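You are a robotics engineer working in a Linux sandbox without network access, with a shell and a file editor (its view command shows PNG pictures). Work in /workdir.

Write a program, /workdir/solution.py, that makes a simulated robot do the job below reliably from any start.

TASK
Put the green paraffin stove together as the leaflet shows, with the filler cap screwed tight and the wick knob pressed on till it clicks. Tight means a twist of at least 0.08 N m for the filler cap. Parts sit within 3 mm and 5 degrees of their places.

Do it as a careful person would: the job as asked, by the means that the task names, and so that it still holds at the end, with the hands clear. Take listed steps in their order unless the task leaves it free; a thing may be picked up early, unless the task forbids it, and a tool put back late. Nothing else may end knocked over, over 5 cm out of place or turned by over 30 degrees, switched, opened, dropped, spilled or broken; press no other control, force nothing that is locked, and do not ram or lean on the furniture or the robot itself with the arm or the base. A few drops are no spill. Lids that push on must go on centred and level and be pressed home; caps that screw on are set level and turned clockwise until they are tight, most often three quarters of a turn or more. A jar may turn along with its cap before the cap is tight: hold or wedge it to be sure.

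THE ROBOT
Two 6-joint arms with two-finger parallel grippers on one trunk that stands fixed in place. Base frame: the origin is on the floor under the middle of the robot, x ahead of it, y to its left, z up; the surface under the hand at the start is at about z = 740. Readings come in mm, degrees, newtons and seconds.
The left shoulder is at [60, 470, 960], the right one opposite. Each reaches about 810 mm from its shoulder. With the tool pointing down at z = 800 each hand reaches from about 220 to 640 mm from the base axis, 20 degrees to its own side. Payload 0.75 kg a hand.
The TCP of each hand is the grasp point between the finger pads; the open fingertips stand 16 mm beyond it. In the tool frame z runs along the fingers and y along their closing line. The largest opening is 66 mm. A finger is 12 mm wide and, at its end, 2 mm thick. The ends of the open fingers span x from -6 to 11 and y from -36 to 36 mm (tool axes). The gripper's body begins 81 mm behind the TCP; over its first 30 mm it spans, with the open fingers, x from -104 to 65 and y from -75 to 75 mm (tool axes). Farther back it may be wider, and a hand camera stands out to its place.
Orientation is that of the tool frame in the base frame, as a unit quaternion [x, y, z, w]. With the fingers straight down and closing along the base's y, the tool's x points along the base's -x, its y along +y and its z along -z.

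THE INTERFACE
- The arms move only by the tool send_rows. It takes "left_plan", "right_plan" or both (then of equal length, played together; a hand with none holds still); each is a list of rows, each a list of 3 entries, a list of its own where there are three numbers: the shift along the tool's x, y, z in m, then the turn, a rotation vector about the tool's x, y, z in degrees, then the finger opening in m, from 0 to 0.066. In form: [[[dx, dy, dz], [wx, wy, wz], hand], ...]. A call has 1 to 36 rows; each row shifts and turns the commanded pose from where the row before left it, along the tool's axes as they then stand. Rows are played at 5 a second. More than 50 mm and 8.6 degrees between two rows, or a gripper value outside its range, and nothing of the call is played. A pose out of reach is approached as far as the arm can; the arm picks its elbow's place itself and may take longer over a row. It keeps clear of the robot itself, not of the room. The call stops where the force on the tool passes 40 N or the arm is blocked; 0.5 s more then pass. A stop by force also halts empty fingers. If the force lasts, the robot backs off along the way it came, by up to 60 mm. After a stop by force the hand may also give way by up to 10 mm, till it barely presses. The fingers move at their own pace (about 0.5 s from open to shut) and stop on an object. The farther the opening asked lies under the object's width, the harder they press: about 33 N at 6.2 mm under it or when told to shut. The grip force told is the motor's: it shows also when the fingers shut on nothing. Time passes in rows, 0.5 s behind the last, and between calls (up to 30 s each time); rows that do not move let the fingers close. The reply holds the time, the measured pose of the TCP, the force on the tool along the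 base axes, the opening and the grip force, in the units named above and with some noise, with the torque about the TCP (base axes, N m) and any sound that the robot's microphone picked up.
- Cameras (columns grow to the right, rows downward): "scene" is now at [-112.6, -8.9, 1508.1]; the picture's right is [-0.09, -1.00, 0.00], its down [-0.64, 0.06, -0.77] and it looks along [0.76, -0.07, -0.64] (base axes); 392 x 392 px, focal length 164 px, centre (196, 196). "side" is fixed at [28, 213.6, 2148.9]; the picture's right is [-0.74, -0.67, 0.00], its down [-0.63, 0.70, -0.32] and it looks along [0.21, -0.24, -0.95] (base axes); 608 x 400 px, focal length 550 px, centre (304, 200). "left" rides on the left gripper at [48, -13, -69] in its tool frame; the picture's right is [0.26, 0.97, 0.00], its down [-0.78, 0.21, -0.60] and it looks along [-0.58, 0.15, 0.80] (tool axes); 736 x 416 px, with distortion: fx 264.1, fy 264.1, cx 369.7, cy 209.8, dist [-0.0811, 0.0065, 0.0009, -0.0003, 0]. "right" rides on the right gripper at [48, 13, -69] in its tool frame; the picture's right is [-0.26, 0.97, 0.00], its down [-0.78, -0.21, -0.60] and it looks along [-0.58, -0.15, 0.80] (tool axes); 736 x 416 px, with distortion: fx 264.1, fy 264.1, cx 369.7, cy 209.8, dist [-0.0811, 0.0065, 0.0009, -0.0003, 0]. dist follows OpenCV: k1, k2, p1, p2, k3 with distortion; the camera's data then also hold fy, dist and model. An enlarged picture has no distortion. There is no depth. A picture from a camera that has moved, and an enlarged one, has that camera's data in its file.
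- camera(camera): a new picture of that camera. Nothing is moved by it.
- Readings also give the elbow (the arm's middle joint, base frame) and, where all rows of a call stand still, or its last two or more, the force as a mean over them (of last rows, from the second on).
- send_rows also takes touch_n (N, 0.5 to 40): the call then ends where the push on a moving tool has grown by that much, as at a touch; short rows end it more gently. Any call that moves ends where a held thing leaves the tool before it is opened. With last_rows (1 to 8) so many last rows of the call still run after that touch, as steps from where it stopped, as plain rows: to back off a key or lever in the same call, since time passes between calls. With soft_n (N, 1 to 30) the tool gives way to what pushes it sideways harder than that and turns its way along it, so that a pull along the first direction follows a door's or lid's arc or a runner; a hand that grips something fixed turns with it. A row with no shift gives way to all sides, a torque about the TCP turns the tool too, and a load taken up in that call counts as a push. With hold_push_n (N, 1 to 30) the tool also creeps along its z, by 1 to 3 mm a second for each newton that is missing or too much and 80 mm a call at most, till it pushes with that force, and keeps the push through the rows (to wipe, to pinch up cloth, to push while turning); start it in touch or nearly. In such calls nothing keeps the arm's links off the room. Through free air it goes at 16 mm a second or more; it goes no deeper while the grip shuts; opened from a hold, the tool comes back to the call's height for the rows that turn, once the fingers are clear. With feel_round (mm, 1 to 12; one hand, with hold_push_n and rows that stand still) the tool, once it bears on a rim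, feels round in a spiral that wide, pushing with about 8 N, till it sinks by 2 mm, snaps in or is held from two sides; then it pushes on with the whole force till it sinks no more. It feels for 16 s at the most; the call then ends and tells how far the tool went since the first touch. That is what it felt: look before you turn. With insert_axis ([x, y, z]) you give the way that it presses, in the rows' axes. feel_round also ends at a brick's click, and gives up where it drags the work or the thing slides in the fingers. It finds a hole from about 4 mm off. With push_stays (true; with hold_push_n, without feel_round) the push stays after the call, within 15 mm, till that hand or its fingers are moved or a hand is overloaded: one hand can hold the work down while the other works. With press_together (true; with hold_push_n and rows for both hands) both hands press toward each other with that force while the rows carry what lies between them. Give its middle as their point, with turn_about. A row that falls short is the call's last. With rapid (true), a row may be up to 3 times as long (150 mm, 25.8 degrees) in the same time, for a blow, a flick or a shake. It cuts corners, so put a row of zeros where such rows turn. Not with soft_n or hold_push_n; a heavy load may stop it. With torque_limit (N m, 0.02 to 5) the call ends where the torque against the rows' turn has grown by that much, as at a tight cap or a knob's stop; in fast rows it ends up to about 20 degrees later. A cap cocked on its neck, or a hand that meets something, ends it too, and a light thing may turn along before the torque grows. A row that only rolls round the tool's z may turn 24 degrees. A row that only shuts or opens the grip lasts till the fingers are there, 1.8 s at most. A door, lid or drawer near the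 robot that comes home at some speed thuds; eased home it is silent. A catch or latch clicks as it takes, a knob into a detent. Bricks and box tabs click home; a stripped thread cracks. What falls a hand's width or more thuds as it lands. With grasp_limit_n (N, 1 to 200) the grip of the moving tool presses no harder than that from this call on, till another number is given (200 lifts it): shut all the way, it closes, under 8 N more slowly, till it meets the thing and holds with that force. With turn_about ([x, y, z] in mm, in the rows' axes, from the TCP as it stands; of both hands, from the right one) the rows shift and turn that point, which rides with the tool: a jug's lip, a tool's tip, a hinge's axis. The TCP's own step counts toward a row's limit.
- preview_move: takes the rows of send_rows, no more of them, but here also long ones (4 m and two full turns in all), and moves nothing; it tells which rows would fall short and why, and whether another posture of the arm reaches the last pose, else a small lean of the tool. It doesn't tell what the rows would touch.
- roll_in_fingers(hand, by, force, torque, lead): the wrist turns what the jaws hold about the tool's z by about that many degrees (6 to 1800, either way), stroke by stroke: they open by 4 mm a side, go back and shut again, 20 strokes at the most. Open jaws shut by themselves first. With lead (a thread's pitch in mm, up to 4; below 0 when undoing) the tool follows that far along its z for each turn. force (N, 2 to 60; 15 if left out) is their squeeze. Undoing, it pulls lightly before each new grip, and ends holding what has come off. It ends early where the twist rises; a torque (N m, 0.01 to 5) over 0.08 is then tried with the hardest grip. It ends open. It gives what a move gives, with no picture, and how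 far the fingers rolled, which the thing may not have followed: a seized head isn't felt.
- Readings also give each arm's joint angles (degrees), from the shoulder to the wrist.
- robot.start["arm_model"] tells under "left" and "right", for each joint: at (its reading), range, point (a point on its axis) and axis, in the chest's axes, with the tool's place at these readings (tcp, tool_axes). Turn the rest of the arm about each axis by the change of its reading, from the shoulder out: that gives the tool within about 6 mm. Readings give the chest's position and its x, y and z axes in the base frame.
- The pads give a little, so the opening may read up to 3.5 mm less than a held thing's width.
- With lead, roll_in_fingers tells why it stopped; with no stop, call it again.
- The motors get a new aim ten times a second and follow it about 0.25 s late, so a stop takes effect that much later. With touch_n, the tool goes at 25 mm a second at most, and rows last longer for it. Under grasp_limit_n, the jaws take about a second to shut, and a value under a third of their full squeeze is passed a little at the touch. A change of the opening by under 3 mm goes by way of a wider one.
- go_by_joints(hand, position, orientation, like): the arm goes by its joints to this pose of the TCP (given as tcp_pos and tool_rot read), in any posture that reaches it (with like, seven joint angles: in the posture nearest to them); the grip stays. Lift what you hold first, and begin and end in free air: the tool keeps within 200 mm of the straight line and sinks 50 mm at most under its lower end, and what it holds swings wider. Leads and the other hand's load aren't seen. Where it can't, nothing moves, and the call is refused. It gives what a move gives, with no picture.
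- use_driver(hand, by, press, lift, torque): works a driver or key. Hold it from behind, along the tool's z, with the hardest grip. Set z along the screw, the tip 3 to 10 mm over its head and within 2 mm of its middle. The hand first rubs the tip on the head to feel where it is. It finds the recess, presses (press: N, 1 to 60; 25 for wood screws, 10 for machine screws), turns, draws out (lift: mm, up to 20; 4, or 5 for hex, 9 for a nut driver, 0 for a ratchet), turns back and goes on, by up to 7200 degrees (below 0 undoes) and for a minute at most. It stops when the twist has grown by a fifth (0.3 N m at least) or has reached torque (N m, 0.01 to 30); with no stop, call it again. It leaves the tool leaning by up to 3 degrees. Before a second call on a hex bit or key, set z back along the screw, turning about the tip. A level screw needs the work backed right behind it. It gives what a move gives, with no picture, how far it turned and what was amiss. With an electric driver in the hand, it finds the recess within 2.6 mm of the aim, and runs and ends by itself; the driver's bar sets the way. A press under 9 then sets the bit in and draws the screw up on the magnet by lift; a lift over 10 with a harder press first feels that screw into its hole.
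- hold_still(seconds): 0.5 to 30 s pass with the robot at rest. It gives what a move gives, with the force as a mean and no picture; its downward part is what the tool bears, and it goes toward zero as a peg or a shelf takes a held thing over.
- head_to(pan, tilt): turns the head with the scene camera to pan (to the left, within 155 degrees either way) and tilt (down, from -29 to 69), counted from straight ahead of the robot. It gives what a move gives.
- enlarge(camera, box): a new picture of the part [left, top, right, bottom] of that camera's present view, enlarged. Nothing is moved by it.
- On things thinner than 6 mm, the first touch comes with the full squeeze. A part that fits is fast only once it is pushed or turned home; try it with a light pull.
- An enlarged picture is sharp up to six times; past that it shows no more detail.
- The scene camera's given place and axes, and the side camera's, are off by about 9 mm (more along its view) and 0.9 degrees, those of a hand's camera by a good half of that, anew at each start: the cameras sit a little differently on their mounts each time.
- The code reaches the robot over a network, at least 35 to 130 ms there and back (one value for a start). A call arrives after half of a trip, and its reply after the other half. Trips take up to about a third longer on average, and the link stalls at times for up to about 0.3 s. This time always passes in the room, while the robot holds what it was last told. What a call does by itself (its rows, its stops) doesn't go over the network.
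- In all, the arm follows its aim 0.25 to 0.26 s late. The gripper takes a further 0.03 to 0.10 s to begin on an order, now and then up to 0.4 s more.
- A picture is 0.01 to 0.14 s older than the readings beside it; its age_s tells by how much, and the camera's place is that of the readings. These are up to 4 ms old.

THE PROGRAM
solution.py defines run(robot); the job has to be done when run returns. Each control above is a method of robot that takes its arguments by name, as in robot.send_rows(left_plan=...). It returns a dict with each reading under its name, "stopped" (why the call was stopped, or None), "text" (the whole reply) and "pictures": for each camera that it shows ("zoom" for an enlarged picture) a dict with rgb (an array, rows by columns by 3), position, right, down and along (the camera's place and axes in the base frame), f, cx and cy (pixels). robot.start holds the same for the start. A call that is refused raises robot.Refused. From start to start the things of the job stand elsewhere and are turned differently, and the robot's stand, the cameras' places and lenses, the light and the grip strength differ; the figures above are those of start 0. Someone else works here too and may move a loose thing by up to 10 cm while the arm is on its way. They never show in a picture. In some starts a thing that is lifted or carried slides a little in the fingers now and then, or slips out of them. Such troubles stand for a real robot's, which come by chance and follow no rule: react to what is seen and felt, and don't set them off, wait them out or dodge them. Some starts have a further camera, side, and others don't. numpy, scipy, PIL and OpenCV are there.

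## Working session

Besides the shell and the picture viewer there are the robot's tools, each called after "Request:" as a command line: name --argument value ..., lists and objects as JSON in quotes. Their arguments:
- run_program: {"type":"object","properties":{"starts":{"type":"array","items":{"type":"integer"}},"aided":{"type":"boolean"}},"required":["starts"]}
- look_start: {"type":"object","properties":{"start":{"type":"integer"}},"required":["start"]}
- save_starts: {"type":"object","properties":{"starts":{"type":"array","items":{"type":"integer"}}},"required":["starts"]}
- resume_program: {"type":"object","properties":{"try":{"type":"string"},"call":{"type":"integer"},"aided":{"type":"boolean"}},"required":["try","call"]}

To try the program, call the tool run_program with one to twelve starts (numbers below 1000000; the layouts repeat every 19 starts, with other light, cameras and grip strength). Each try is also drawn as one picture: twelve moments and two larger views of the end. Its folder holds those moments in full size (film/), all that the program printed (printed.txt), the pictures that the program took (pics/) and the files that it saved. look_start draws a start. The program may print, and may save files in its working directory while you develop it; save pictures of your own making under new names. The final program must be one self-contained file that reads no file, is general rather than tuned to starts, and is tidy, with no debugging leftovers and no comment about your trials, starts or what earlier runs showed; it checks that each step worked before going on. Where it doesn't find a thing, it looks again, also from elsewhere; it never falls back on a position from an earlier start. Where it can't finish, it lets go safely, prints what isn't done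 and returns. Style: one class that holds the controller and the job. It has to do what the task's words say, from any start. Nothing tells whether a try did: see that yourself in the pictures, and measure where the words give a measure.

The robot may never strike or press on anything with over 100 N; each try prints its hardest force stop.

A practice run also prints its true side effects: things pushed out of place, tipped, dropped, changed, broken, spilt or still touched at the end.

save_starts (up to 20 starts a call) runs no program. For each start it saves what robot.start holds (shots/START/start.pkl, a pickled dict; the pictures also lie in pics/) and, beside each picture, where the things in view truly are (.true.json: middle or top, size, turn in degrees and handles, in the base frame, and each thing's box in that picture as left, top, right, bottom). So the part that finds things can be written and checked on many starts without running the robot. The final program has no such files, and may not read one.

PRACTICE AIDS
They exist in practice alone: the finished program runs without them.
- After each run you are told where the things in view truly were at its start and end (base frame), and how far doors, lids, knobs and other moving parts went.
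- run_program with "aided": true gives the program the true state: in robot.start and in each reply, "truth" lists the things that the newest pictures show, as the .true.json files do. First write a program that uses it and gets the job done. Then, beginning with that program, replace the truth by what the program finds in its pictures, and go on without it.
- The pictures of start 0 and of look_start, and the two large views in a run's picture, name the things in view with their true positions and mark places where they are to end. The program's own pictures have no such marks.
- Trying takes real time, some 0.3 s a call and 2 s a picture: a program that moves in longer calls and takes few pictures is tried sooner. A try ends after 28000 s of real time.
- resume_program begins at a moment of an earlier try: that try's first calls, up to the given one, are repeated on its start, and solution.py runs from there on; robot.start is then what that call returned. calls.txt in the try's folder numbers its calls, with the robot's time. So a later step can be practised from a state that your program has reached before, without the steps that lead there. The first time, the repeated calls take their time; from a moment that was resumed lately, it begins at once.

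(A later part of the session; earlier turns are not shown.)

```bash
cd /workdir; for r in 0 9 12 3; do echo == $r; grep -v "step miss" runs/021_start$r/log.txt | sed -n '/MARK dropped6/,$p' | grep -v "MARK\|fit TANK" | cut -c1-150 | head -34; done
```

```text
== 0
[260 427] LOCATE post True 2 [ 403.59 -244.91  759.21] [ 0.76  0.65 -0.02] 0.60+0.53 0.60+0.52 0.60+0.42 0.60+0.45
[260 427] PICK post right [ 0.  0. 88.] 90 0.0008569572153385009 at [ 403.59 -244.91  759.21] tilt 91 cost 6
[262 449] fit POST pic 262 sup 0.80/79 d [-0.3  0.1  0.5  0.5 -0.  -0. ] tilt 90.9
[269 455] fit POST pic 269 sup 0.72/77 d [ 0.  -0.   0.1  0.1 -0.1  0. ] tilt 90.9
[281 465] held POST pic 281 sup 0.80/65 d [ 0.  -0.1  0.3 -0.2 -0.5  0. ] tilt 90.6
[281 465] picked width 10.8 32.8 grip [88.45  0.56 13.76]
[281 465] RELAY [ 365.8 -240.8  757.7] [-0.87  0.5   0.  ]
[283 473] held POST pic 283 sup 0.89/65 d [ 0.6 -0.1  0.3 -0.2 -0.6  0. ] tilt 89.3
[288 478] SINK from [ 0.02 -0.41  3.11] to [-0.16 -0.53 -0.87] F [-1.7, -1.1, 11.6]
[295 486] PICK post right [ 0.  0. 88.] -45 180.3265452376913 at [ 365.64 -241.33  756.84] tilt 90 cost 20
[298 502] fit POST pic 298 sup 0.94/133 d [-0.4 -0.2  0.2  0.1 -0.4 -0. ] tilt 89.7
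[305 508] fit POST pic 305 sup 0.93/132 d [-0.2 -0.   0.3  0.   0.1 -0. ] tilt 89.7
[314 516] TROUBLE the post isn't in the fingers
[326 536] LOCATE post True 2 [ 361.46 -245.73  753.7 ] [-0.88  0.48  0.03] 0.65+0.47 0.65+0.46 0.65+0.49 0.65+0.42
[326 536] PICK post right [ 0.  0. 88.] -45 180.0251994977398 at [ 361.46 -245.73  753.7 ] tilt 88 cost 19
[329 564] fit POST pic 329 sup 0.29/129 d [-1.4  0.6 -0.2 -1.6  0.9 -0. ] tilt 88.9
[329 564] TROUBLE the post is no longer where it was seen
[340 582] LOCATE post True 2 [ 358.75 -244.08  753.92] [-0.88  0.48  0.04] 0.64+0.48 0.64+0.46 0.64+0.48 0.64+0.50
[340 582] PICK post right [ 0.  0. 88.] -45 180.01955396927235 at [ 358.75 -244.08  753.92] tilt 88 cost 19
[343 609] fit POST pic 343 sup 0.13/133 d [-0.  -0.8  0.1  0.2  0.   0. ] tilt 87.9
[343 609] TROUBLE the post is no longer where it was seen
[354 627] LOCATE post True 2 [ 361.8  -249.34  758.23] [-0.86  0.51 -0.01] 0.65+0.50 0.65+0.47 0.65+0.47 0.65+0.49
[354 627] PICK post right [ 0.  0. 88.] -45 180.00649892463952 at [ 361.8  -249.34  758.23] tilt 91 cost 21
[357 656] fit POST pic 357 sup 0.19/133 d [-0.2  0.1  0.4  0.6  0.2  0. ] tilt 90.7
[357 656] TROUBLE the post is no longer where it was seen
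[368 674] LOCATE post True 2 [ 361.93 -246.42  754.46] [-0.87  0.49  0.02] 0.64+0.56 0.64+0.45 0.64+0.49 0.64+0.51
[368 674] PICK post right [ 0.  0. 88.] -45 180.0078531011391 at [ 361.93 -246.42  754.46] tilt 89 cost 19
[371 703] fit POST pic 371 sup 0.27/131 d [-1.   1.   0.1 -2.1  0.6  0. ] tilt 89.2
[371 703] TROUBLE the post is no longer where it was seen
[382 721] LOCATE post True 2 [ 361.58 -245.52  753.36] [-0.88  0.48  0.04] 0.65+0.57 0.65+0.49 0.65+0.56 0.65+0.47
[382 721] PICK post right [ 0.  0. 88.] -45 180.03310862768407 at [ 361.58 -245.52  753.36] tilt 88 cost 19
[385 750] fit POST pic 385 sup 0.16/131 d [-0.1  0.5 -0.4 -1.6  0.   0. ] tilt 87.7
[385 750] TROUBLE the post is no longer where it was seen
[396 768] LOCATE post True 2 [ 358.6  -244.18  753.57] [-0.88  0.48  0.04] 0.64+0.52 0.64+0.44 0.64+0.36 0.64+0.53
== 9
[199 327] LOCATE post True 2 [433.44  92.85 756.63] [-0.77 -0.64  0.01] 0.65+0.45 0.65+0.42 0.65+0.43 0.65+0.35
[199 327] PICK post left [ 0.  0. 88.] -55 180.00395915173334 at [433.44  92.85 756.63] tilt 90 cost 13
[201 348] fit POST pic 201 sup 0.30/133 d [ 0.1 -0.6  0.2 -1.9 -0.   0. ] tilt 89.7
[201 348] TROUBLE the post is no longer where it was seen
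[212 366] LOCATE post True 2 [435.54  92.96 756.61] [-0.77 -0.63  0.01] 0.65+0.43 0.65+0.39 0.65+0.48 0.65+0.47
[212 366] PICK post left [ 0.  0. 88.] -50 179.99834833963806 at [435.54  92.96 756.61] tilt 90 cost 17
[215 393] fit POST pic 215 sup 0.36/131 d [ 0.2 -2.1  2.4  0.2  0.2  0. ] tilt 89.7
[221 399] fit POST pic 221 sup 0.18/132 d [-0.   0.1 -0.1  0.  -0.   0. ] tilt 89.7
[221 399] TROUBLE the post is no longer where it was seen
[232 418] LOCATE post True 2 [435.04  92.38 755.54] [-0.77 -0.63  0.02] 0.65+0.46 0.65+0.49 0.65+0.45 0.65+0.42
[232 418] PICK post left [ 0.  0. 88.] -50 179.99593286447703 at [435.04  92.38 755.54] tilt 89 cost 16
[234 444] fit POST pic 234 sup 0.37/130 d [-0.4 -3.3 -2.1 -0.6  0.1  0. ] tilt 88.9
[241 451] fit POST pic 241 sup 0.19/133 d [ 0.6 -0.3  0.3 -1.  -0.   0. ] tilt 88.9
[241 451] TROUBLE the post is no longer where it was seen
[252 470] LOCATE post True 2 [435.37  92.84 756.41] [-0.78 -0.63  0.01] 0.65+0.44 0.65+0.49 0.65+0.49 0.65+0.39
[252 470] PICK post left [ 0.  0. 88.] -50 179.99725172708574 at [435.37  92.84 756.41] tilt 89 cost 16
[254 496] fit POST pic 254 sup 0.35/131 d [ 0.3  0.7  0.9  1.6 -0.1 -0. ] tilt 89.4
[260 502] fit POST pic 260 sup 0.28/132 d [-0.3  0.3  0.  -0.   0.1 -0. ] tilt 89.5
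[260 502] TROUBLE the post is no longer where it was seen
[272 524] LOCATE post True 2 [436.19  89.13 755.44] [-0.77 -0.63  0.02] 0.64+0.33 0.64+0.45 0.64+0.46 0.64+0.38
[272 524] PICK post left [ 0.  0. 88.] -55 179.9940059842485 at [436.19  89.13 755.44] tilt 89 cost 13
[274 544] fit POST pic 274 sup 0.75/133 d [-0.6  0.2  0.2 -0.2  0.3 -0. ] tilt 89.4
[280 550] fit POST pic 280 sup 0.82/131 d [ 0.3 -0.1 -0.   0.   0.2  0. ] tilt 89.6
[285 554] held POST pic 285 sup 0.83/95 d [-0.5  0.  -0.7 -0.4 -0.2  0. ] tilt 89.7
[285 554] picked width 10.8 32.9 grip [-70.2    0.74  65.21]
[288 566] held POST pic 288 sup 0.92/95 d [0.  0.  0.  0.2 0.1 0. ] tilt 0.7
[296 572] ENTER True [ 0.83  0.63 23.62] tilt 0.3
[302 578] SINK from [ 0.83  0.63 23.62] to [0.64 0.51 1.  ] F [2.6, -2.3, 6.0]
[303 578] held POST pic 303 sup 0.96/79 d [ 0.  -0.  -0.1  0.1  0.1  0. ] tilt 0.5
[303 578] HOME True clicked False [0.37 0.41 0.87]
[313 589] fit POST pic 313 sup 0.84/116 d [-1.5  0.4 -0.8 -0.2  0.1  0. ] tilt 0.3
[314 589] INSPECT post [-0.27 -0.66 -0.2 ] tilt 0.3
[314 589] MOUNTED 8 True
== 12
[113 176] LOCATE post True 2 [ 394.27 -228.31  755.98] [0.93 0.36 0.02] 0.54+0.44 0.54+0.45 0.54+0.41 0.54+0.45
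[113 176] PICK post right [ 0.  0. 88.] 90 0.014418501128713485 at [ 394.27 -228.31  755.98] tilt 89 cost 15
[115 199] fit POST pic 115 sup 0.92/81 d [-0.4  1.2 -0.5 -1.   0.2 -0. ] tilt 89.0
[122 206] fit POST pic 122 sup 0.86/80 d [-0.   0.1 -0.5 -0.   0.1 -0. ] tilt 89.1
[127 211] held POST pic 127 sup 0.74/61 d [ 0.3  0.   0.1 -0.   0.1  0. ] tilt 88.9
[127 211] picked width 10.6 33.3 grip [90.61  0.48 15.13]
[127 211] RELAY [ 422.73 -213.12  757.91] [-0.87  0.5   0.  ]
[130 220] held POST pic 130 sup 0.88/61 d [ 0.3  0.   0.1 -0.   0.4  0. ] tilt 90.4
[135 226] SINK from [-0.6  -0.52  3.33] to [-1.38 -1.66  0.03] F [-6.9, -6.6, 11.0]
[141 233] PICK post right [ 0.  0. 88.] -45 179.67840620493078 at [ 421.35 -214.78  757.94] tilt 90 cost 20
[144 248] fit POST pic 144 sup 0.95/131 d [-0.  -0.1  0.6  0.1 -0.6 -0. ] tilt 89.7
[151 255] fit POST pic 151 sup 0.90/135 d [ 0.  -0.1 -0.1 -0.   0.1 -0. ] tilt 89.8
[158 262] held POST pic 158 sup 0.95/83 d [ 0.   0.1 -0.3 -0.1 -0.2  0. ] tilt 89.9
[158 262] picked width 10.6 33.1 grip [-57.97   0.22  77.9 ]
[161 277] held POST pic 161 sup 0.95/83 d [-0.  -0.  -0.1  0.   0.2 -0. ] tilt 0.6
[178 291] ENTER True [-0.74 -0.58 22.81] tilt 0.3
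[180 293] SINK from [-0.74 -0.58 22.81] to [-0.79  0.53 17.67] F [0.2, 2.1, 4.3]
[181 293] held POST pic 181 sup 0.97/84 d [-0.  -0.  -0.   0.3 -0.1  0. ] tilt 0.2
[182 294]   bear 3.5 foot [-42.72 -60.1   67.54] F [0.1, -4.4, 4.6]
[183 294] held POST pic 183 sup 0.97/85 d [ 0.3 -0.1  0.   0.2 -4.1 -0. ] tilt 2.3
[184 296]   bear 3.5 foot [-39.52 -62.05  65.82] F [5.6, 2.9, 13.3]
[185 296] held POST pic 185 sup 0.95/85 d [ 0.3  0.1  0.3  0.4 -1.9 -0. ] tilt 2.9
[186 297]   bear 3.5 foot [-43.03 -60.46  60.07] F [12.5, 7.5, 15.1]
[187 297] held POST pic 187 sup 0.96/93 d [ 2.9 -0.   5.3  0.7 -2.7  0. ] tilt 3.4
[188] SAID send_rows ['stopped in row 3 (right hand): the held thing left the tool; the commanded pose is now the measured one']
[189 301] TROUBLE the right arm was stopped: stopped in row 3 (right hand): the held thing left the tool; the commanded pose is now the measured one
[202 326] LOCATE post True 2 [438.03 -40.23 811.78] [-0. -0.  1.] 
[202 326] PICK post right [ 0.  0. 88.] 10 48.0 at [438.03 -40.23 811.78] tilt 0 cost 4
[205 342] fit POST pic 205 sup 0.92/105 d [ 0.3 -0.2 -0.2  0.   0.1  0. ] tilt 0.1
[214 351] fit POST pic 214 sup 0.88/102 d [-0.   0.5  0.1 -0.   0.  -0. ] tilt 0.1
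[227 364] held POST pic 227 sup 0.92/114 d [ 0.1 -0.  -0.2 -0.6  0.   0. ] tilt 0.3
[227 364] picked width 10.6 32.6 grip [ 19.03  -0.33 101.01]
[229 366] held POST pic 229 sup 0.85/114 d [ 0.   0.1 -0.  -0.   0.  -0. ] tilt 0.5
[244 379] ENTER True [ 0.04  0.85 24.07] tilt 0.5
== 3
[148 234] LOCATE post True 2 [ 360.91 -183.03  751.18] [ 0. -0.  1.] 
[148 234] PICK post right [ 0.  0. 88.] 15 36.0 at [ 360.91 -183.03  751.18] tilt 0 cost 5
[150 240] fit POST pic 150 sup 0.94/134 d [ 0.1 -0.5 -0.  -0.1 -0.3 -0. ] tilt 0.2
[159 250] fit POST pic 159 sup 0.86/131 d [ 0.1 -0.  -0.1  0.1 -0.1 -0. ] tilt 0.3
[164 254] held POST pic 164 sup 0.90/120 d [ 0.4  0.1  0.9 -0.6  0.3  0. ] tilt 0.1
[164 254] picked width 10.7 33.2 grip [26.08 -0.47 98.71]
[166 260] held POST pic 166 sup 0.91/121 d [-0.  -0.  -0.   0.   0.1 -0. ] tilt 0.1
[176 268] ENTER True [ 0.19 -0.53 22.88] tilt 0.2
[182 273] SINK from [ 0.19 -0.53 22.88] to [-0.36 -0.43 -0.15] F [3.1, 3.1, 5.0]
[183 273] held POST pic 183 sup 0.94/93 d [ 0.   0.  -0.1  0.2  0.1 -0. ] tilt 0.1
[183 273] HOME True clicked False [-0.49 -0.19 -0.26]
[193 284] fit POST pic 193 sup 0.89/109 d [ 0.7  0.1 -0.1 -0.2  0.3  0. ] tilt 0.3
[194 284] INSPECT post [-0.36 -0.28 -0.4 ] tilt 0.3
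[194 284] MOUNTED 8 True
```

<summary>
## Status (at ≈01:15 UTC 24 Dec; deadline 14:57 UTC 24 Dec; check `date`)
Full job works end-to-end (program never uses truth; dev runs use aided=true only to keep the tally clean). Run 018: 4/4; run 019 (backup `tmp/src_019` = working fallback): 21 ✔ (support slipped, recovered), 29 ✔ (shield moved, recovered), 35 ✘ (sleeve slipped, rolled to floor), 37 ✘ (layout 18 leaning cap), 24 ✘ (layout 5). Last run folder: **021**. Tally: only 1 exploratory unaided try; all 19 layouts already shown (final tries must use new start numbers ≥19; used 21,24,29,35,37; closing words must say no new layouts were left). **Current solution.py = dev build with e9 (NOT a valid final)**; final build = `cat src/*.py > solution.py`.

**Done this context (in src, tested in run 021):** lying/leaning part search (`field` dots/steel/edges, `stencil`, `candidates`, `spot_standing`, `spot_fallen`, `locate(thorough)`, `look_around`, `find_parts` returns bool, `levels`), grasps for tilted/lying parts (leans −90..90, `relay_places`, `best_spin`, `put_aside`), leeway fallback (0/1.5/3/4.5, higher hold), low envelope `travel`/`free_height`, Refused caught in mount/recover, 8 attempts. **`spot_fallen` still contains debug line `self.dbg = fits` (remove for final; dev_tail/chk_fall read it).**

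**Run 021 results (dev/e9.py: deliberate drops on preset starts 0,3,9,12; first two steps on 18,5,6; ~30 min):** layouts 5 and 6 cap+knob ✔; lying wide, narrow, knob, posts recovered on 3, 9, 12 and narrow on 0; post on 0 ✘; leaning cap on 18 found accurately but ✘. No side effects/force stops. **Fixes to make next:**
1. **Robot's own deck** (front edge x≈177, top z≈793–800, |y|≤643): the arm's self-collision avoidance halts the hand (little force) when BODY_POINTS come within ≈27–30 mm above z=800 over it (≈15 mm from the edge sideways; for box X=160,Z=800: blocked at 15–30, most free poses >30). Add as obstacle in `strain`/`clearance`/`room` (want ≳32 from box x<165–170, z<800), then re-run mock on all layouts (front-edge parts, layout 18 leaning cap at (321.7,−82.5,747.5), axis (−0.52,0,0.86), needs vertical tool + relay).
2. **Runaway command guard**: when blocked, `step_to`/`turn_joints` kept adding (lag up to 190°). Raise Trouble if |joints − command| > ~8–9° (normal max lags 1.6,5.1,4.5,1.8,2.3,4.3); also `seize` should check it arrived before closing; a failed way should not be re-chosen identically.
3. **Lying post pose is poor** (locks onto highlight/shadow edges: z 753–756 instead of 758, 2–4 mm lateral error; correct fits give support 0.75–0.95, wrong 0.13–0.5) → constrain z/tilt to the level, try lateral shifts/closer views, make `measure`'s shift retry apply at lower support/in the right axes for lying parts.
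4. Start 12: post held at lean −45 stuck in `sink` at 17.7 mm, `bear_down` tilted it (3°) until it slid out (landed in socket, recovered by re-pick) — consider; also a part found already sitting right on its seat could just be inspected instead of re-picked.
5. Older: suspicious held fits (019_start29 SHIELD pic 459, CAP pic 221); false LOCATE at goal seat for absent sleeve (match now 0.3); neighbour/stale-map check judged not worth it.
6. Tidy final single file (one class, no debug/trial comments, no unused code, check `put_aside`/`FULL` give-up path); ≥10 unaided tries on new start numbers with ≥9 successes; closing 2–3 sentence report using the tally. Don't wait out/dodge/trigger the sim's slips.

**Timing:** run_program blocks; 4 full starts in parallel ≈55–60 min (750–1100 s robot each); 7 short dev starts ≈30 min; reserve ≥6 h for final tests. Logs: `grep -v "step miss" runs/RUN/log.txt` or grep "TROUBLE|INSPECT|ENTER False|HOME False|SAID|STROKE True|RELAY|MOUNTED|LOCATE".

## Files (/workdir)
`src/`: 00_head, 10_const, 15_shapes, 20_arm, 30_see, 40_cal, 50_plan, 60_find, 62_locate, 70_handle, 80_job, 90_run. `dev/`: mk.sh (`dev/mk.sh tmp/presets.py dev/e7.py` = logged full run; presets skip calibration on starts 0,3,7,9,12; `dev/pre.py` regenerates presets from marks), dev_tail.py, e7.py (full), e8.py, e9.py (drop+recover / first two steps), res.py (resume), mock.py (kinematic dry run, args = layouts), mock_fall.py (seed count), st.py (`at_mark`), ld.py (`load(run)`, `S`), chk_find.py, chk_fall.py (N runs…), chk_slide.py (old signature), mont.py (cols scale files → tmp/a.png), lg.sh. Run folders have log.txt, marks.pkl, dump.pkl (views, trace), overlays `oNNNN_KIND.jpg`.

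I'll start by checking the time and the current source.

```bash
cd /workdir && wc -l src/*.py dev/* && cat src/00_head.py src/10_const.py src/15_shapes.py
```

```text
   102 src/00_head.py
    31 src/10_const.py
    82 src/15_shapes.py
   207 src/20_arm.py
   174 src/30_see.py
   134 src/40_cal.py
   230 src/50_plan.py
    62 src/60_find.py
   177 src/62_locate.py
   236 src/70_handle.py
   167 src/80_job.py
     4 src/90_run.py
    60 dev/base.py
   102 dev/cal1.py
   125 dev/cal2.py
    19 dev/chk_fall.py
    17 dev/chk_find.py
    17 dev/chk_slide.py
   128 dev/dev_tail.py
    29 dev/e1.py
    22 dev/e2.py
    25 dev/e3.py
    21 dev/e4.py
    15 dev/e5.py
    16 dev/e6.py
    13 dev/e7.py
    54 dev/e8.py
    37 dev/e9.py
    15 dev/f1.py
    31 dev/f2.py
    26 dev/fitlib.py
    24 dev/fr1.py
    22 dev/kin.py
    23 dev/ld.py
     3 dev/lg.sh
    25 dev/m1.py
    16 dev/m2.py
    10 dev/m3.py
     2 dev/mk.sh
    63 dev/mock.py
    18 dev/mock_fall.py
    13 dev/mont.py
    15 dev/mv.py
    14 dev/plot.py
    11 dev/pre.py
     6 dev/res.py
    10 dev/st.py
     8 dev/t1.py
    30 dev/tank1.py
    44 dev/tank2.py
    46 dev/tank3.py
    62 dev/tankfit.py
  2843 total
"""Assembles the paraffin wick stove in the order of its leaflet.

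Lengths are in mm and angles in degrees; poses are 4 x 4 matrices in the base frame.
The arms first calibrate themselves on the tank.  Each part is then found with a hand
camera, measured again in the fingers, lowered onto its seat and looked at once more.
"""
from itertools import product
from types import SimpleNamespace as Record

import cv2
import numpy as np

UP = np.array([0.0, 0.0, 1.0])


def turn(axis, angle):
    """Rotation about the x, y or z axis (0, 1, 2)."""
    c, s = np.cos(np.radians(angle)), np.sin(np.radians(angle))
    i, j = (axis + 1) % 3, (axis + 2) % 3
    R = np.eye(3)
    R[i, i], R[j, j], R[j, i], R[i, j] = c, c, s, -s
    return R


def from_rotvec(w):
    return cv2.Rodrigues(np.radians(np.array(w, float)))[0]


def to_rotvec(R):
    w = np.array([R[2, 1] - R[1, 2], R[0, 2] - R[2, 0], R[1, 0] - R[0, 1]]) / 2
    sine = np.linalg.norm(w)
    return np.degrees(w * np.arctan2(sine, (np.trace(R) - 1) / 2) / max(sine, 1e-12))


def from_quaternion(q):
    v, w = np.array(q[:3], float), q[3]
    return from_rotvec(unit(v) * 2 * np.degrees(np.arctan2(np.linalg.norm(v), w)))


def unit(v):
    return v / np.maximum(np.linalg.norm(v, axis=-1, keepdims=True), 1e-12)


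def angle_between(a, b):
    return np.degrees(np.arctan2(np.linalg.norm(np.cross(a, b)), np.dot(a, b)))


def swing(a, b):
    """The smallest rotation that takes direction a to direction b."""
    return from_rotvec(unit(np.cross(a, b)) * angle_between(a, b))


def pose(R=None, p=(0, 0, 0)):
    T = np.eye(4)
    T[:3, 3] = p
    if R is not None:
        T[:3, :3] = R
    return T


def inverse(T):
    return pose(T[:3, :3].T, -T[:3, :3].T @ T[:3, 3])


def apply(T, points):
    return np.asarray(points, float) @ T[:3, :3].T + T[:3, 3]


def nudge(d):
    """Pose from a shift and a rotation vector."""
    return pose(from_rotvec(d[3:]), d[:3])


def difference(A, B):
    """The nudge that takes A to B, in A's axes."""
    D = inverse(A) @ B
    return np.r_[D[:3, 3], to_rotvec(D[:3, :3])]


def lifted(T, height):
    return pose(p=UP * height) @ T


def tilt(T):
    return angle_between(T[:3, 2], UP)


def tipped(heading, angle, point, along):
    """Pose of a part tipped towards a heading, with a point this far along its axis."""
    return pose(turn(2, heading) @ turn(1, angle), point) @ pose(p=-UP * along)


def ring(count, phase=0.0):
    a = np.radians(phase) + np.arange(count) * 2 * np.pi / count
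    return np.c_[np.cos(a), np.sin(a), np.zeros(count)]


def tube(radius, low, high, bore=0.0, at=(0.0, 0.0), edges="ts"):
    """An upright cylinder; edges names those to look for: top, inner top, bottom, sides."""
    return Record(radius=radius, low=low, high=high, bore=bore, at=np.r_[at, 0.0], edges=edges)


# The arm: link lengths, usable joint ranges, and the joints' stiffness in N m per degree.
SHOULDER, UPPER_ARM, FOREARM, WRIST = (60.0, 470.0, 960.0), (59.55, 0.0, 300.0), 300.0, 200.0
TOOL_AXES = np.array([[0.0, 0, 1], [0, 1, 0], [-1, 0, 0]])
TOOL_DOWN = np.diag([-1.0, 1, -1])
JOINT_LOW = np.array([-60.0, -70, 24, -110, 16, -168])
JOINT_HIGH = np.array([110.0, 66, 150, 110, 112, 168])
JOINT_STIFFNESS = np.radians([43.0, 265, 227, 10, 37, 10.4])
PARKED = np.array([5.0, -25, 105, 0, 95, 5])
EASY_ELBOW = 48.0
FULL_OPENING, NARROW_GAP = 66.0, 7.0
TRAVEL_ROOM, RELAY_COST, LYING = 26.0, 18.0, 55.0

# The tank, from the middle of its foot; x points from the filler neck to the far socket.
NECK, SPINDLE = (-81.6, 1.3), (41.5, -71.9)
SOCKET_CIRCLE = 72.0
SOCKETS = [tuple(SOCKET_CIRCLE * e[:2]) for e in ring(3)]
TANK = [tube(104.0, 0, 54, edges="t"), tube(96.0, 54, 60, edges=""),
        tube(52.0, 60, 66, edges="t"), tube(45.0, 66, 74, edges="t"),
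        tube(25.5, 74, 81, 22.5, edges="ti"),
        tube(11.5, 60, 74, 9.1, NECK, "ti"),
        tube(8.1, 60, 66, 0, SPINDLE, "t"), tube(3.0, 66, 80, 0, SPINDLE, "")]
TANK += [tube(10.5, 60, 88, 7.3, at, "ti") for at in SOCKETS]
BOARD, BOARD_THICKNESS, DECK = np.array([[-150.0, 190.0], [-360.0, 360.0]]), 12.0, 60.0
SEARCHED = np.array([215.0, 440.0])
FIELDS = [(-40, -315, 80)] + [(x, y, 25) for y in (-285, -95, 95, 285) for x in (-65, 105)]


class Trouble(Exception):
    """A step that can't be done or didn't work."""




def solid(tubes, pivot, lines=()):
    return Record(tubes=tubes, pivot=UP * pivot, lines=[np.array(line, float) for line in lines])


TANK_SHAPE = solid(TANK, 70)
FINS = [turn(2, angle) for angle in (60, 180, 300)]

# The kinds of parts, from the middle of their undersides.  rim: radius and height of the circle
# to find them by.  holds: where the fingertips go.  width: what lies between the fingers.
# seat: height in the tank's frame.  entry: height over the seat where the part meets its guide.
CAP = Record(name="filler cap", shape=solid([tube(14.9, 0, 15, edges="tsb")], 10), rim=(14.9, 15),
             holds=[(-2.7, 0, 7)], width=29.6, gap=16, seat=69.5, entry=4.5, lean=45)
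KNOB = Record(name="wick knob", rim=(11.8, 19), holds=[(0, 0, 10)], width=23.6, gap=16,
              shape=solid([tube(11.8, 0, 19, edges="tsb"), tube(3.3, 0, 14, edges="b")], 12),
              seat=66.4, entry=14.6, lean=45)
NARROW = Record(name="narrow sleeve", shape=solid([tube(21.05, 0, 78, 18.7, edges="tisb")], 60),
                rim=(21.05, 78), holds=[(0, 0, 66)], width=42, gap=16, seat=74, entry=7, lean=45)
WIDE = Record(name="wide sleeve", shape=solid([tube(29.8, 0, 74, 27.7, edges="tisb")], 60),
              rim=(29.8, 74), holds=[(0, 0, 63)], width=59.6, gap=6.4, seat=74, entry=7, lean=45)
SPREADER = Record(name="flame spreader", rim=(24.5, 11), holds=[(0, 0, 18)], width=14.1, gap=16,
                  shape=solid([tube(17, 0, 8, edges=""), tube(24.5, 8, 11, edges="t"),
                               tube(7.05, 11, 23), tube(4.9, 23, 25, edges="t")], 15),
                  seat=144, entry=8, lean=45)
SHIELD = Record(name="heat shield", shape=solid([tube(48.2, 0, 78, 46.5, edges="tisb")], 65),
                rim=(48.2, 78), holds=[(0, 47.2, 69), (0, -47.2, 69)], width=2.2, gap=16,
                seat=66, entry=8, lean=45)
POST = Record(name="post", rim=(6, 100), holds=[(0, 0, 88)], width=12, gap=16, seat=60, entry=28,
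              shape=solid([tube(6, 0, 100, edges="tsb"), tube(3.55, 100, 105.5, edges="s"),
                           tube(1.1, 105.5, 113, edges="t")], 88), lean=50)
SUPPORT = Record(name="pot support", rim=(88, 2.6), holds=[(40, 0, 12), (-40, 0, 12)], width=6, gap=16,
                 shape=solid([tube(88, 0, 2.6, 39.2, edges="ti")]
                             + [tube(4.3, 0, 2.6, at=at, edges="t") for at in SOCKETS]
                             + [tube(2.9, 2.6, 22.7, at=r * R[:2, 0], edges="")
                                for R in FINS for r in range(36, 81, 4)], 10,
                             [(R @ [35, y, 23], R @ [80, y, 23]) for R in FINS for y in (-3, 3)]),
                 seat=160, entry=13, lean=45)
STEPS = [(CAP, NECK), (KNOB, SPINDLE)] + [(kind, (0, 0)) for kind in (NARROW, WIDE, SPREADER, SHIELD)]
STEPS += [(POST, at) for at in SOCKETS] + [(SUPPORT, (0, 0))]
FASTENED = (CAP, KNOB)
MARKINGS = {NARROW.name: ("dots", 60), WIDE.name: ("dots", 56), POST.name: ("steel", 107)}
CAP_HOME, CAP_TWIST, CAP_GRIP, ROLL_FRICTION = 63.3, 0.08, 18.0, 0.045
CHOCKS, HOLDER = solid([tube(120, 0, 20)], 0), solid([tube(19, 0, 22)], 0)

# The hand, in the tool's axes.  A finger is a wedge, given as half spaces (normal, offset)
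# from its inner face; PAD is the point of the fingertips that bears on a part.
FINGERTIP, PAD = 16.7, np.array([3.0, 0.0, 14.5])
SLIDES = np.array([pose(p=PAD) @ pose(turn(1, tilt), (x, 0, z)) @ pose(p=-PAD) for tilt in (0, -7, 7)
                   for x, z in ((0, 1.5), (0, 5), (0, 9), (0, -2.5), (3.5, 0), (-3.5, 0), (3.5, 5), (-3.5, 5))])
FINGER_FACES = np.array([[0, 0, 1, 17.2], [0, -1, -0.1, -1.3], [0, 1, 0.43, 9.9], [0, 1, 0, 25.0],
                         [1, 0, 0.2, 12.3], [-1, 0, 0.36, 8.1], [0, 0, -1, 72.0]])


def finger_point(across, outward, back, side=1, opening=0.0):
    """A point on a finger, this far back from its tip; across and outward run from 0 to 1."""
    x = (1 - across) * (-1.5 - 0.36 * back) + across * (8.37 + 0.2 * back)
    y = (1 - outward) * 0.1 * back + outward * min(2.13 + 0.43 * back, 24)
    return np.array([x, side * (opening / 2 + y), FINGERTIP - back])


def finger_shape(opening):
    """The edges of the fingers that their own camera sees."""
    ends = [((0.15, 0, 0), (0.85, 0, 0)), ((0, 0, 1), (0, 0, 26)), ((1, 1, 1), (1, 1, 26))]
    return solid([], FINGERTIP, [[finger_point(*end, side, opening) for end in line]
                                 for line in ends for side in (-1, 1)])


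def block(x, y, z, step=1000.0):
    """Points on the faces of a box."""
    axes = [np.linspace(a, b, int((b - a) / step) + 2) for a, b in (x, y, z)]
    grid = np.stack(np.meshgrid(*axes), -1).reshape(-1, 3)
    return grid[np.any((grid == grid.min(0)) | (grid == grid.max(0)), axis=1)]


FINGER_POINTS = np.array([finger_point(across, outward, back, side) for side in (-1, 1)
                          for back in (0, 5, 10, 16, 23, 31, 40, 50, 62, 75)
                          for across in np.linspace(0, 1, 3 + back // 22) for outward in (0, 1)])
BODY_POINTS = np.concatenate([block((-22, 22), (-76, 76), (-102, -70), 17),
                              block((22, 63), (-26, 26), (-96, -68), 15),
                              block((-112, -40), (-26, 26), (-135, -90), 19),
                              block((-38, 34), (-32, 32), (-225, -102), 28)])
```

```bash
cd /workdir && cat src/20_arm.py
```

```text
class StoveAssembler:
    def __init__(self, robot):
        self.robot = robot
        self.reply = robot.start
        self.random = np.random.default_rng(0)
        self.arms = [self.make_arm("left", -1), self.make_arm("right", 1)]
        self.tank, self.board, self.holders = None, None, []
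        self.active, self.clicked = None, False
        self.parts = [Record(kind=kind, pose=None, last=None, goal=None, in_holder=kind is POST,
                             seated=False, relays=0) for kind, _ in STEPS]

    # ------------------------------------------------------------------ kinematics

    def make_arm(self, name, side):
        start = self.robot.start
        model = start["arm_model"][name]
        tool = pose(np.array(model["tool_axes"]).T, start[name + "_tcp_pos"])
        tool[:3, :3] = from_rotvec(to_rotvec(tool[:3, :3] @ TOOL_DOWN)) @ TOOL_DOWN
        mount = inverse(tool) @ self.given_pose(start["pictures"][name])
        arm = Record(name=name, side=side, opening=FULL_OPENING, lens=start["pictures"][name],
                     shoulder=np.array(SHOULDER) * [1, -side, 1], given_mount=mount, mount=mount,
                     offsets=np.zeros(6), base=np.eye(4), slack=np.full(6, 0.5), held=None, grip=None, match=0.0)
        arm.command = self.joints(arm)
        return arm

    @staticmethod
    def given_pose(picture):
        u, _, vt = np.linalg.svd(np.array([picture[k] for k in ("right", "down", "along")]).T)
        return pose(u @ vt, picture["position"])

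    @staticmethod
    def forward(arm, q):
        """Tool pose of the ideal arm."""
        R = turn(2, arm.side * q[0]) @ turn(1, q[1])
        elbow = arm.shoulder + R @ UPPER_ARM
        R = R @ turn(1, q[2] - 90)
        wrist = elbow + R[:, 0] * FOREARM
        R = R @ turn(0, arm.side * q[3]) @ turn(1, q[4]) @ turn(0, arm.side * q[5])
        return pose(R @ TOOL_AXES, wrist + R[:, 0] * WRIST)

    @staticmethod
    def backward(arm, T):
        """Joint angles of the ideal arm, elbow up; None beyond its reach."""
        w = T[:3, 3] - WRIST * T[:3, 2] - arm.shoulder
        span, upper = np.linalg.norm(w), np.linalg.norm(UPPER_ARM)
        if not 50 < span < upper + FOREARM:
            return None
        crook = np.arctan2(UPPER_ARM[0], UPPER_ARM[2])
        at_shoulder = np.arccos((upper ** 2 + span ** 2 - FOREARM ** 2) / (2 * upper * span))
        at_elbow = np.arccos((upper ** 2 + FOREARM ** 2 - span ** 2) / (2 * upper * FOREARM))
        q = np.degrees([np.arctan2(w[1], w[0]),
                        np.arctan2(np.hypot(w[0], w[1]), w[2]) - at_shoulder - crook,
                        np.pi - at_elbow + crook])
        M = (turn(2, q[0]) @ turn(1, q[1] + q[2] - 90)).T @ T[:3, :3] @ TOOL_AXES.T
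        wrist = np.degrees([np.arctan2(M[1, 0], -M[2, 0]), np.arccos(np.clip(M[0, 0], -1, 1)),
                            np.arctan2(M[0, 1], M[0, 2])])
        return np.r_[q, wrist] * [arm.side, 1, 1, arm.side, 1, arm.side]

    def joints(self, arm):
        """The joint readings, refined by the finer reading of the tool's pose."""
        q = np.delete(np.array(self.reply[arm.name + "_joint angles"], float), 2)
        R = self.forward(arm, q)[:3, :3]
        R = R @ from_rotvec(to_rotvec(R.T @ from_quaternion(self.reply[arm.name + "_tool_rot"])) / 2)
        fine = self.backward(arm, pose(R, self.reply[arm.name + "_tcp_pos"]))
        return fine if fine is not None and np.abs(fine - q).max() < 2 else q

    def tool(self, arm, q=None):
        """Where the tool truly is at these joint readings."""
        return arm.base @ self.forward(arm, (self.joints(arm) if q is None else q) + arm.offsets)

    def solve(self, arm, T, margin=0.0):
        """Joint readings that truly put the tool at T; None if out of the usable range."""
        q = self.backward(arm, inverse(arm.base) @ T)
        if q is None:
            return None
        q = q - arm.offsets
        return q if np.all(q > JOINT_LOW + margin) and np.all(q < JOINT_HIGH - margin) else None

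    # ---------------------------------------------------------------------- motion

    def play(self, arm, commands, rest=1, **options):
        """Sends the arm through these joint commands."""
        poses = [self.forward(arm, q) for q in [arm.command] + list(commands)]
        steps = []
        for A, B in zip(poses, poses[1:]):
            d = difference(A, B).round(7)
            count = int(max(np.linalg.norm(d[:3]) / 48, np.linalg.norm(d[3:]) / (8.4 if d[:5].any() else 23))) + 1
            steps += [(from_rotvec(d[3:] * k / count).T @ d[:3] / count, d[3:] / count)
                      for k in range(count)]
        steps += [(np.zeros(3), np.zeros(3))] * rest
        rows = [[(shift / 1000).tolist(), w.tolist(), arm.opening / 1000] for shift, w in steps]
        for first in range(0, len(rows), 36):
            self.reply = self.robot.send_rows(**{arm.name + "_plan": rows[first:first + 36]}, **options)
            self.clicked |= any(sound in str(self.reply.get("heard")) for sound in ("snap", "click"))
            if self.reply["stopped"]:
                reason = self.reply["stopped"]
                self.anchor(arm)
                raise Trouble("the %s arm was stopped: %s" % (arm.name, reason))
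        if len(commands):
            arm.command = commands[-1]

    def lags(self, arm, q):
        """How far each joint rests from its command after turning forward, and the width of
        the slack that friction gives it; arm.slack runs from 0 there to 1 after turning back."""
        T = self.forward(arm, q)
        lever = np.linalg.norm((T[:3, 3] - 0.4 * WRIST * T[:3, 2] - arm.shoulder)[:2])
        return (np.array([-0.08, (lever - 430) / 400, 0.2, -0.17, -0.27, -0.17]),
                np.array([0.2, 1.05 + lever / 370, 0.42, 0.34, 0.54, 0.34]))

    def follow(self, arm, path, rest=1):
        """Moves along a path of joint readings, leading each joint through its slack."""
        last = self.joints(arm)
        forward, width = self.lags(arm, last)
        drift, commands = last - arm.command - forward - arm.slack * width, []
        for q in path:
            arm.slack = arm.slack + np.clip(np.abs(q - last) / 0.2, 0, 1) * ((q < last) - arm.slack)
            forward, width = self.lags(arm, q)
            drift, last = 0.85 * drift, q
            commands.append(q - forward - arm.slack * width - drift)
        self.play(arm, commands, rest)

    def sweep(self, arm, corners, pace=30.0):
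        """Path that runs straight in joint space from corner to corner."""
        path = []
        for a, b in zip(corners, corners[1:]):
            d = difference(self.forward(arm, a), self.forward(arm, b))
            count = int(max(np.linalg.norm(d[:3]), 4.5 * np.linalg.norm(d[3:]),
                            4.5 * np.abs(b - a).max()) / pace) + 1
            path += [a + (b - a) * k / count for k in range(1, count + 1)]
        return path

    def anchor(self, arm):
        """Makes the robot's commanded pose known again, by commanding it outright."""
        forward, width = self.lags(arm, self.joints(arm))
        arm.command, arm.slack = self.joints(arm) - forward - width / 2, np.full(6, 0.5)
        T = self.forward(arm, arm.command)
        w = to_rotvec(T[:3, :3] @ TOOL_DOWN)
        half = np.radians(np.linalg.norm(w)) / 2
        (x, y, z), s = unit(w) * np.sin(half), np.cos(half)
        try:
            self.reply = self.robot.go_by_joints(
                hand=arm.name, position=T[:3, 3].tolist(), orientation=[-z, s, x, -y],
                like=np.insert(arm.command, 2, 0.0).tolist())
        except self.robot.Refused:
            arm.command = self.joints(arm)

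    def set_fingers(self, arm, opening, **options):
        """Opens or shuts the fingers; returns the width that they came to."""
        arm.opening = float(np.clip(opening, 0, FULL_OPENING))
        self.play(arm, [], rest=3, **options)
        return self.reply[arm.name + "_gripper_width"]

    def reach(self, arm, T):
        goal = self.solve(arm, T, -6)
        if goal is None:
            raise Trouble("a pose is out of the %s arm's reach" % arm.name)
        return goal

    def jacobian(self, arm, q, point):
        """Shift of a point of the tool, and the tool's turn, for a degree of each joint."""
        T, columns = self.tool(arm, q), []
        for step in 0.01 * np.eye(6):
            B = self.tool(arm, q + step)
            columns.append(np.r_[apply(B, point) - apply(T, point), to_rotvec(B[:3, :3] @ T[:3, :3].T)])
        return np.array(columns).T / 0.01

    def turn_joints(self, arm, change, rows=1, **options):
        """Turns the joints by so much from where they are, taking up their slack first."""
        width = self.lags(arm, self.joints(arm))[1]
        take_up = np.clip(np.abs(change) / 0.08, 0, 1) * (arm.slack - (change < 0))
        start, arm.slack = arm.command + 0.9 * take_up * width, arm.slack - take_up
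        self.play(arm, [start + change * (k + 1) / rows for k in range(rows)], rest=0, **options)

    def step_to(self, arm, T, point=PAD, pace=4.0, sparing=True):
        """One step that brings a point of the tool to where it is at T.  The roll joints, which
        move by jerks, and the heavy ones, if they had to reverse, are spared small corrections."""
        q = self.joints(arm)
        wanted = self.reach(arm, T) - q
        reverses = sparing & (np.abs(arm.slack - (wanted < 0)) > 0.5)
        free = np.abs(wanted) >= np.where(reverses, [0, 0.45, 0.3, 0.5, 0, 0.6], [0, 0, 0, 0.5, 0, 0.6])
        J = self.jacobian(arm, q, point) * np.c_[[1, 1, 0.5, 0.7, 0.7, 0.3]]
        change = np.zeros(6)
        change[free] = np.linalg.lstsq(J[:, free], J @ wanted, rcond=None)[0]
        self.turn_joints(arm, change, int(np.linalg.norm(J[:3] @ change / [1, 1, 0.5]) / pace) + 1)
        stuck = (np.abs(change) > 0.06) & ((self.joints(arm) - q) * change < 0.25 * change ** 2)
        arm.slack = arm.slack + stuck * np.sign(change) * [0.1, 0.08, 0.1, 0.1, 0.1, 0.1]

    def miss(self, arm, T, point=PAD):
        """How far a point of the tool is beside, and above, where it would be at T."""
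        error = apply(self.tool(arm), point) - apply(T, point)
        return np.hypot(*error[:2]), error[2]

    def settle(self, arm, T, point=PAD, within=0.7, heights=(-1.0, 1.0)):
        """Steps on until a point of the tool is within so much of where it would be at T."""
        for _ in range(8):
            beside, above = self.miss(arm, T, point)
            if beside < within and heights[0] < above < heights[1]:
                break
            self.step_to(arm, lifted(T, np.clip(above - 0.5, 0.6 * heights[0], 0.5 * heights[1])), point)

    def glide(self, arm, T, stride=12.0, point=PAD):
        """Goes straight to T in short steps, each correcting the one before."""
        A = self.tool(arm)
        w, shift = to_rotvec(T[:3, :3] @ A[:3, :3].T), T[:3, 3] - A[:3, 3]
        count = int(max(np.linalg.norm(shift), 2 * np.linalg.norm(w)) / stride) + 1
        for s in np.arange(1, count + 1) / count:
            self.step_to(arm, pose(from_rotvec(w * s) @ A[:3, :3], A[:3, 3] + shift * s), point, stride / 2.5)
```

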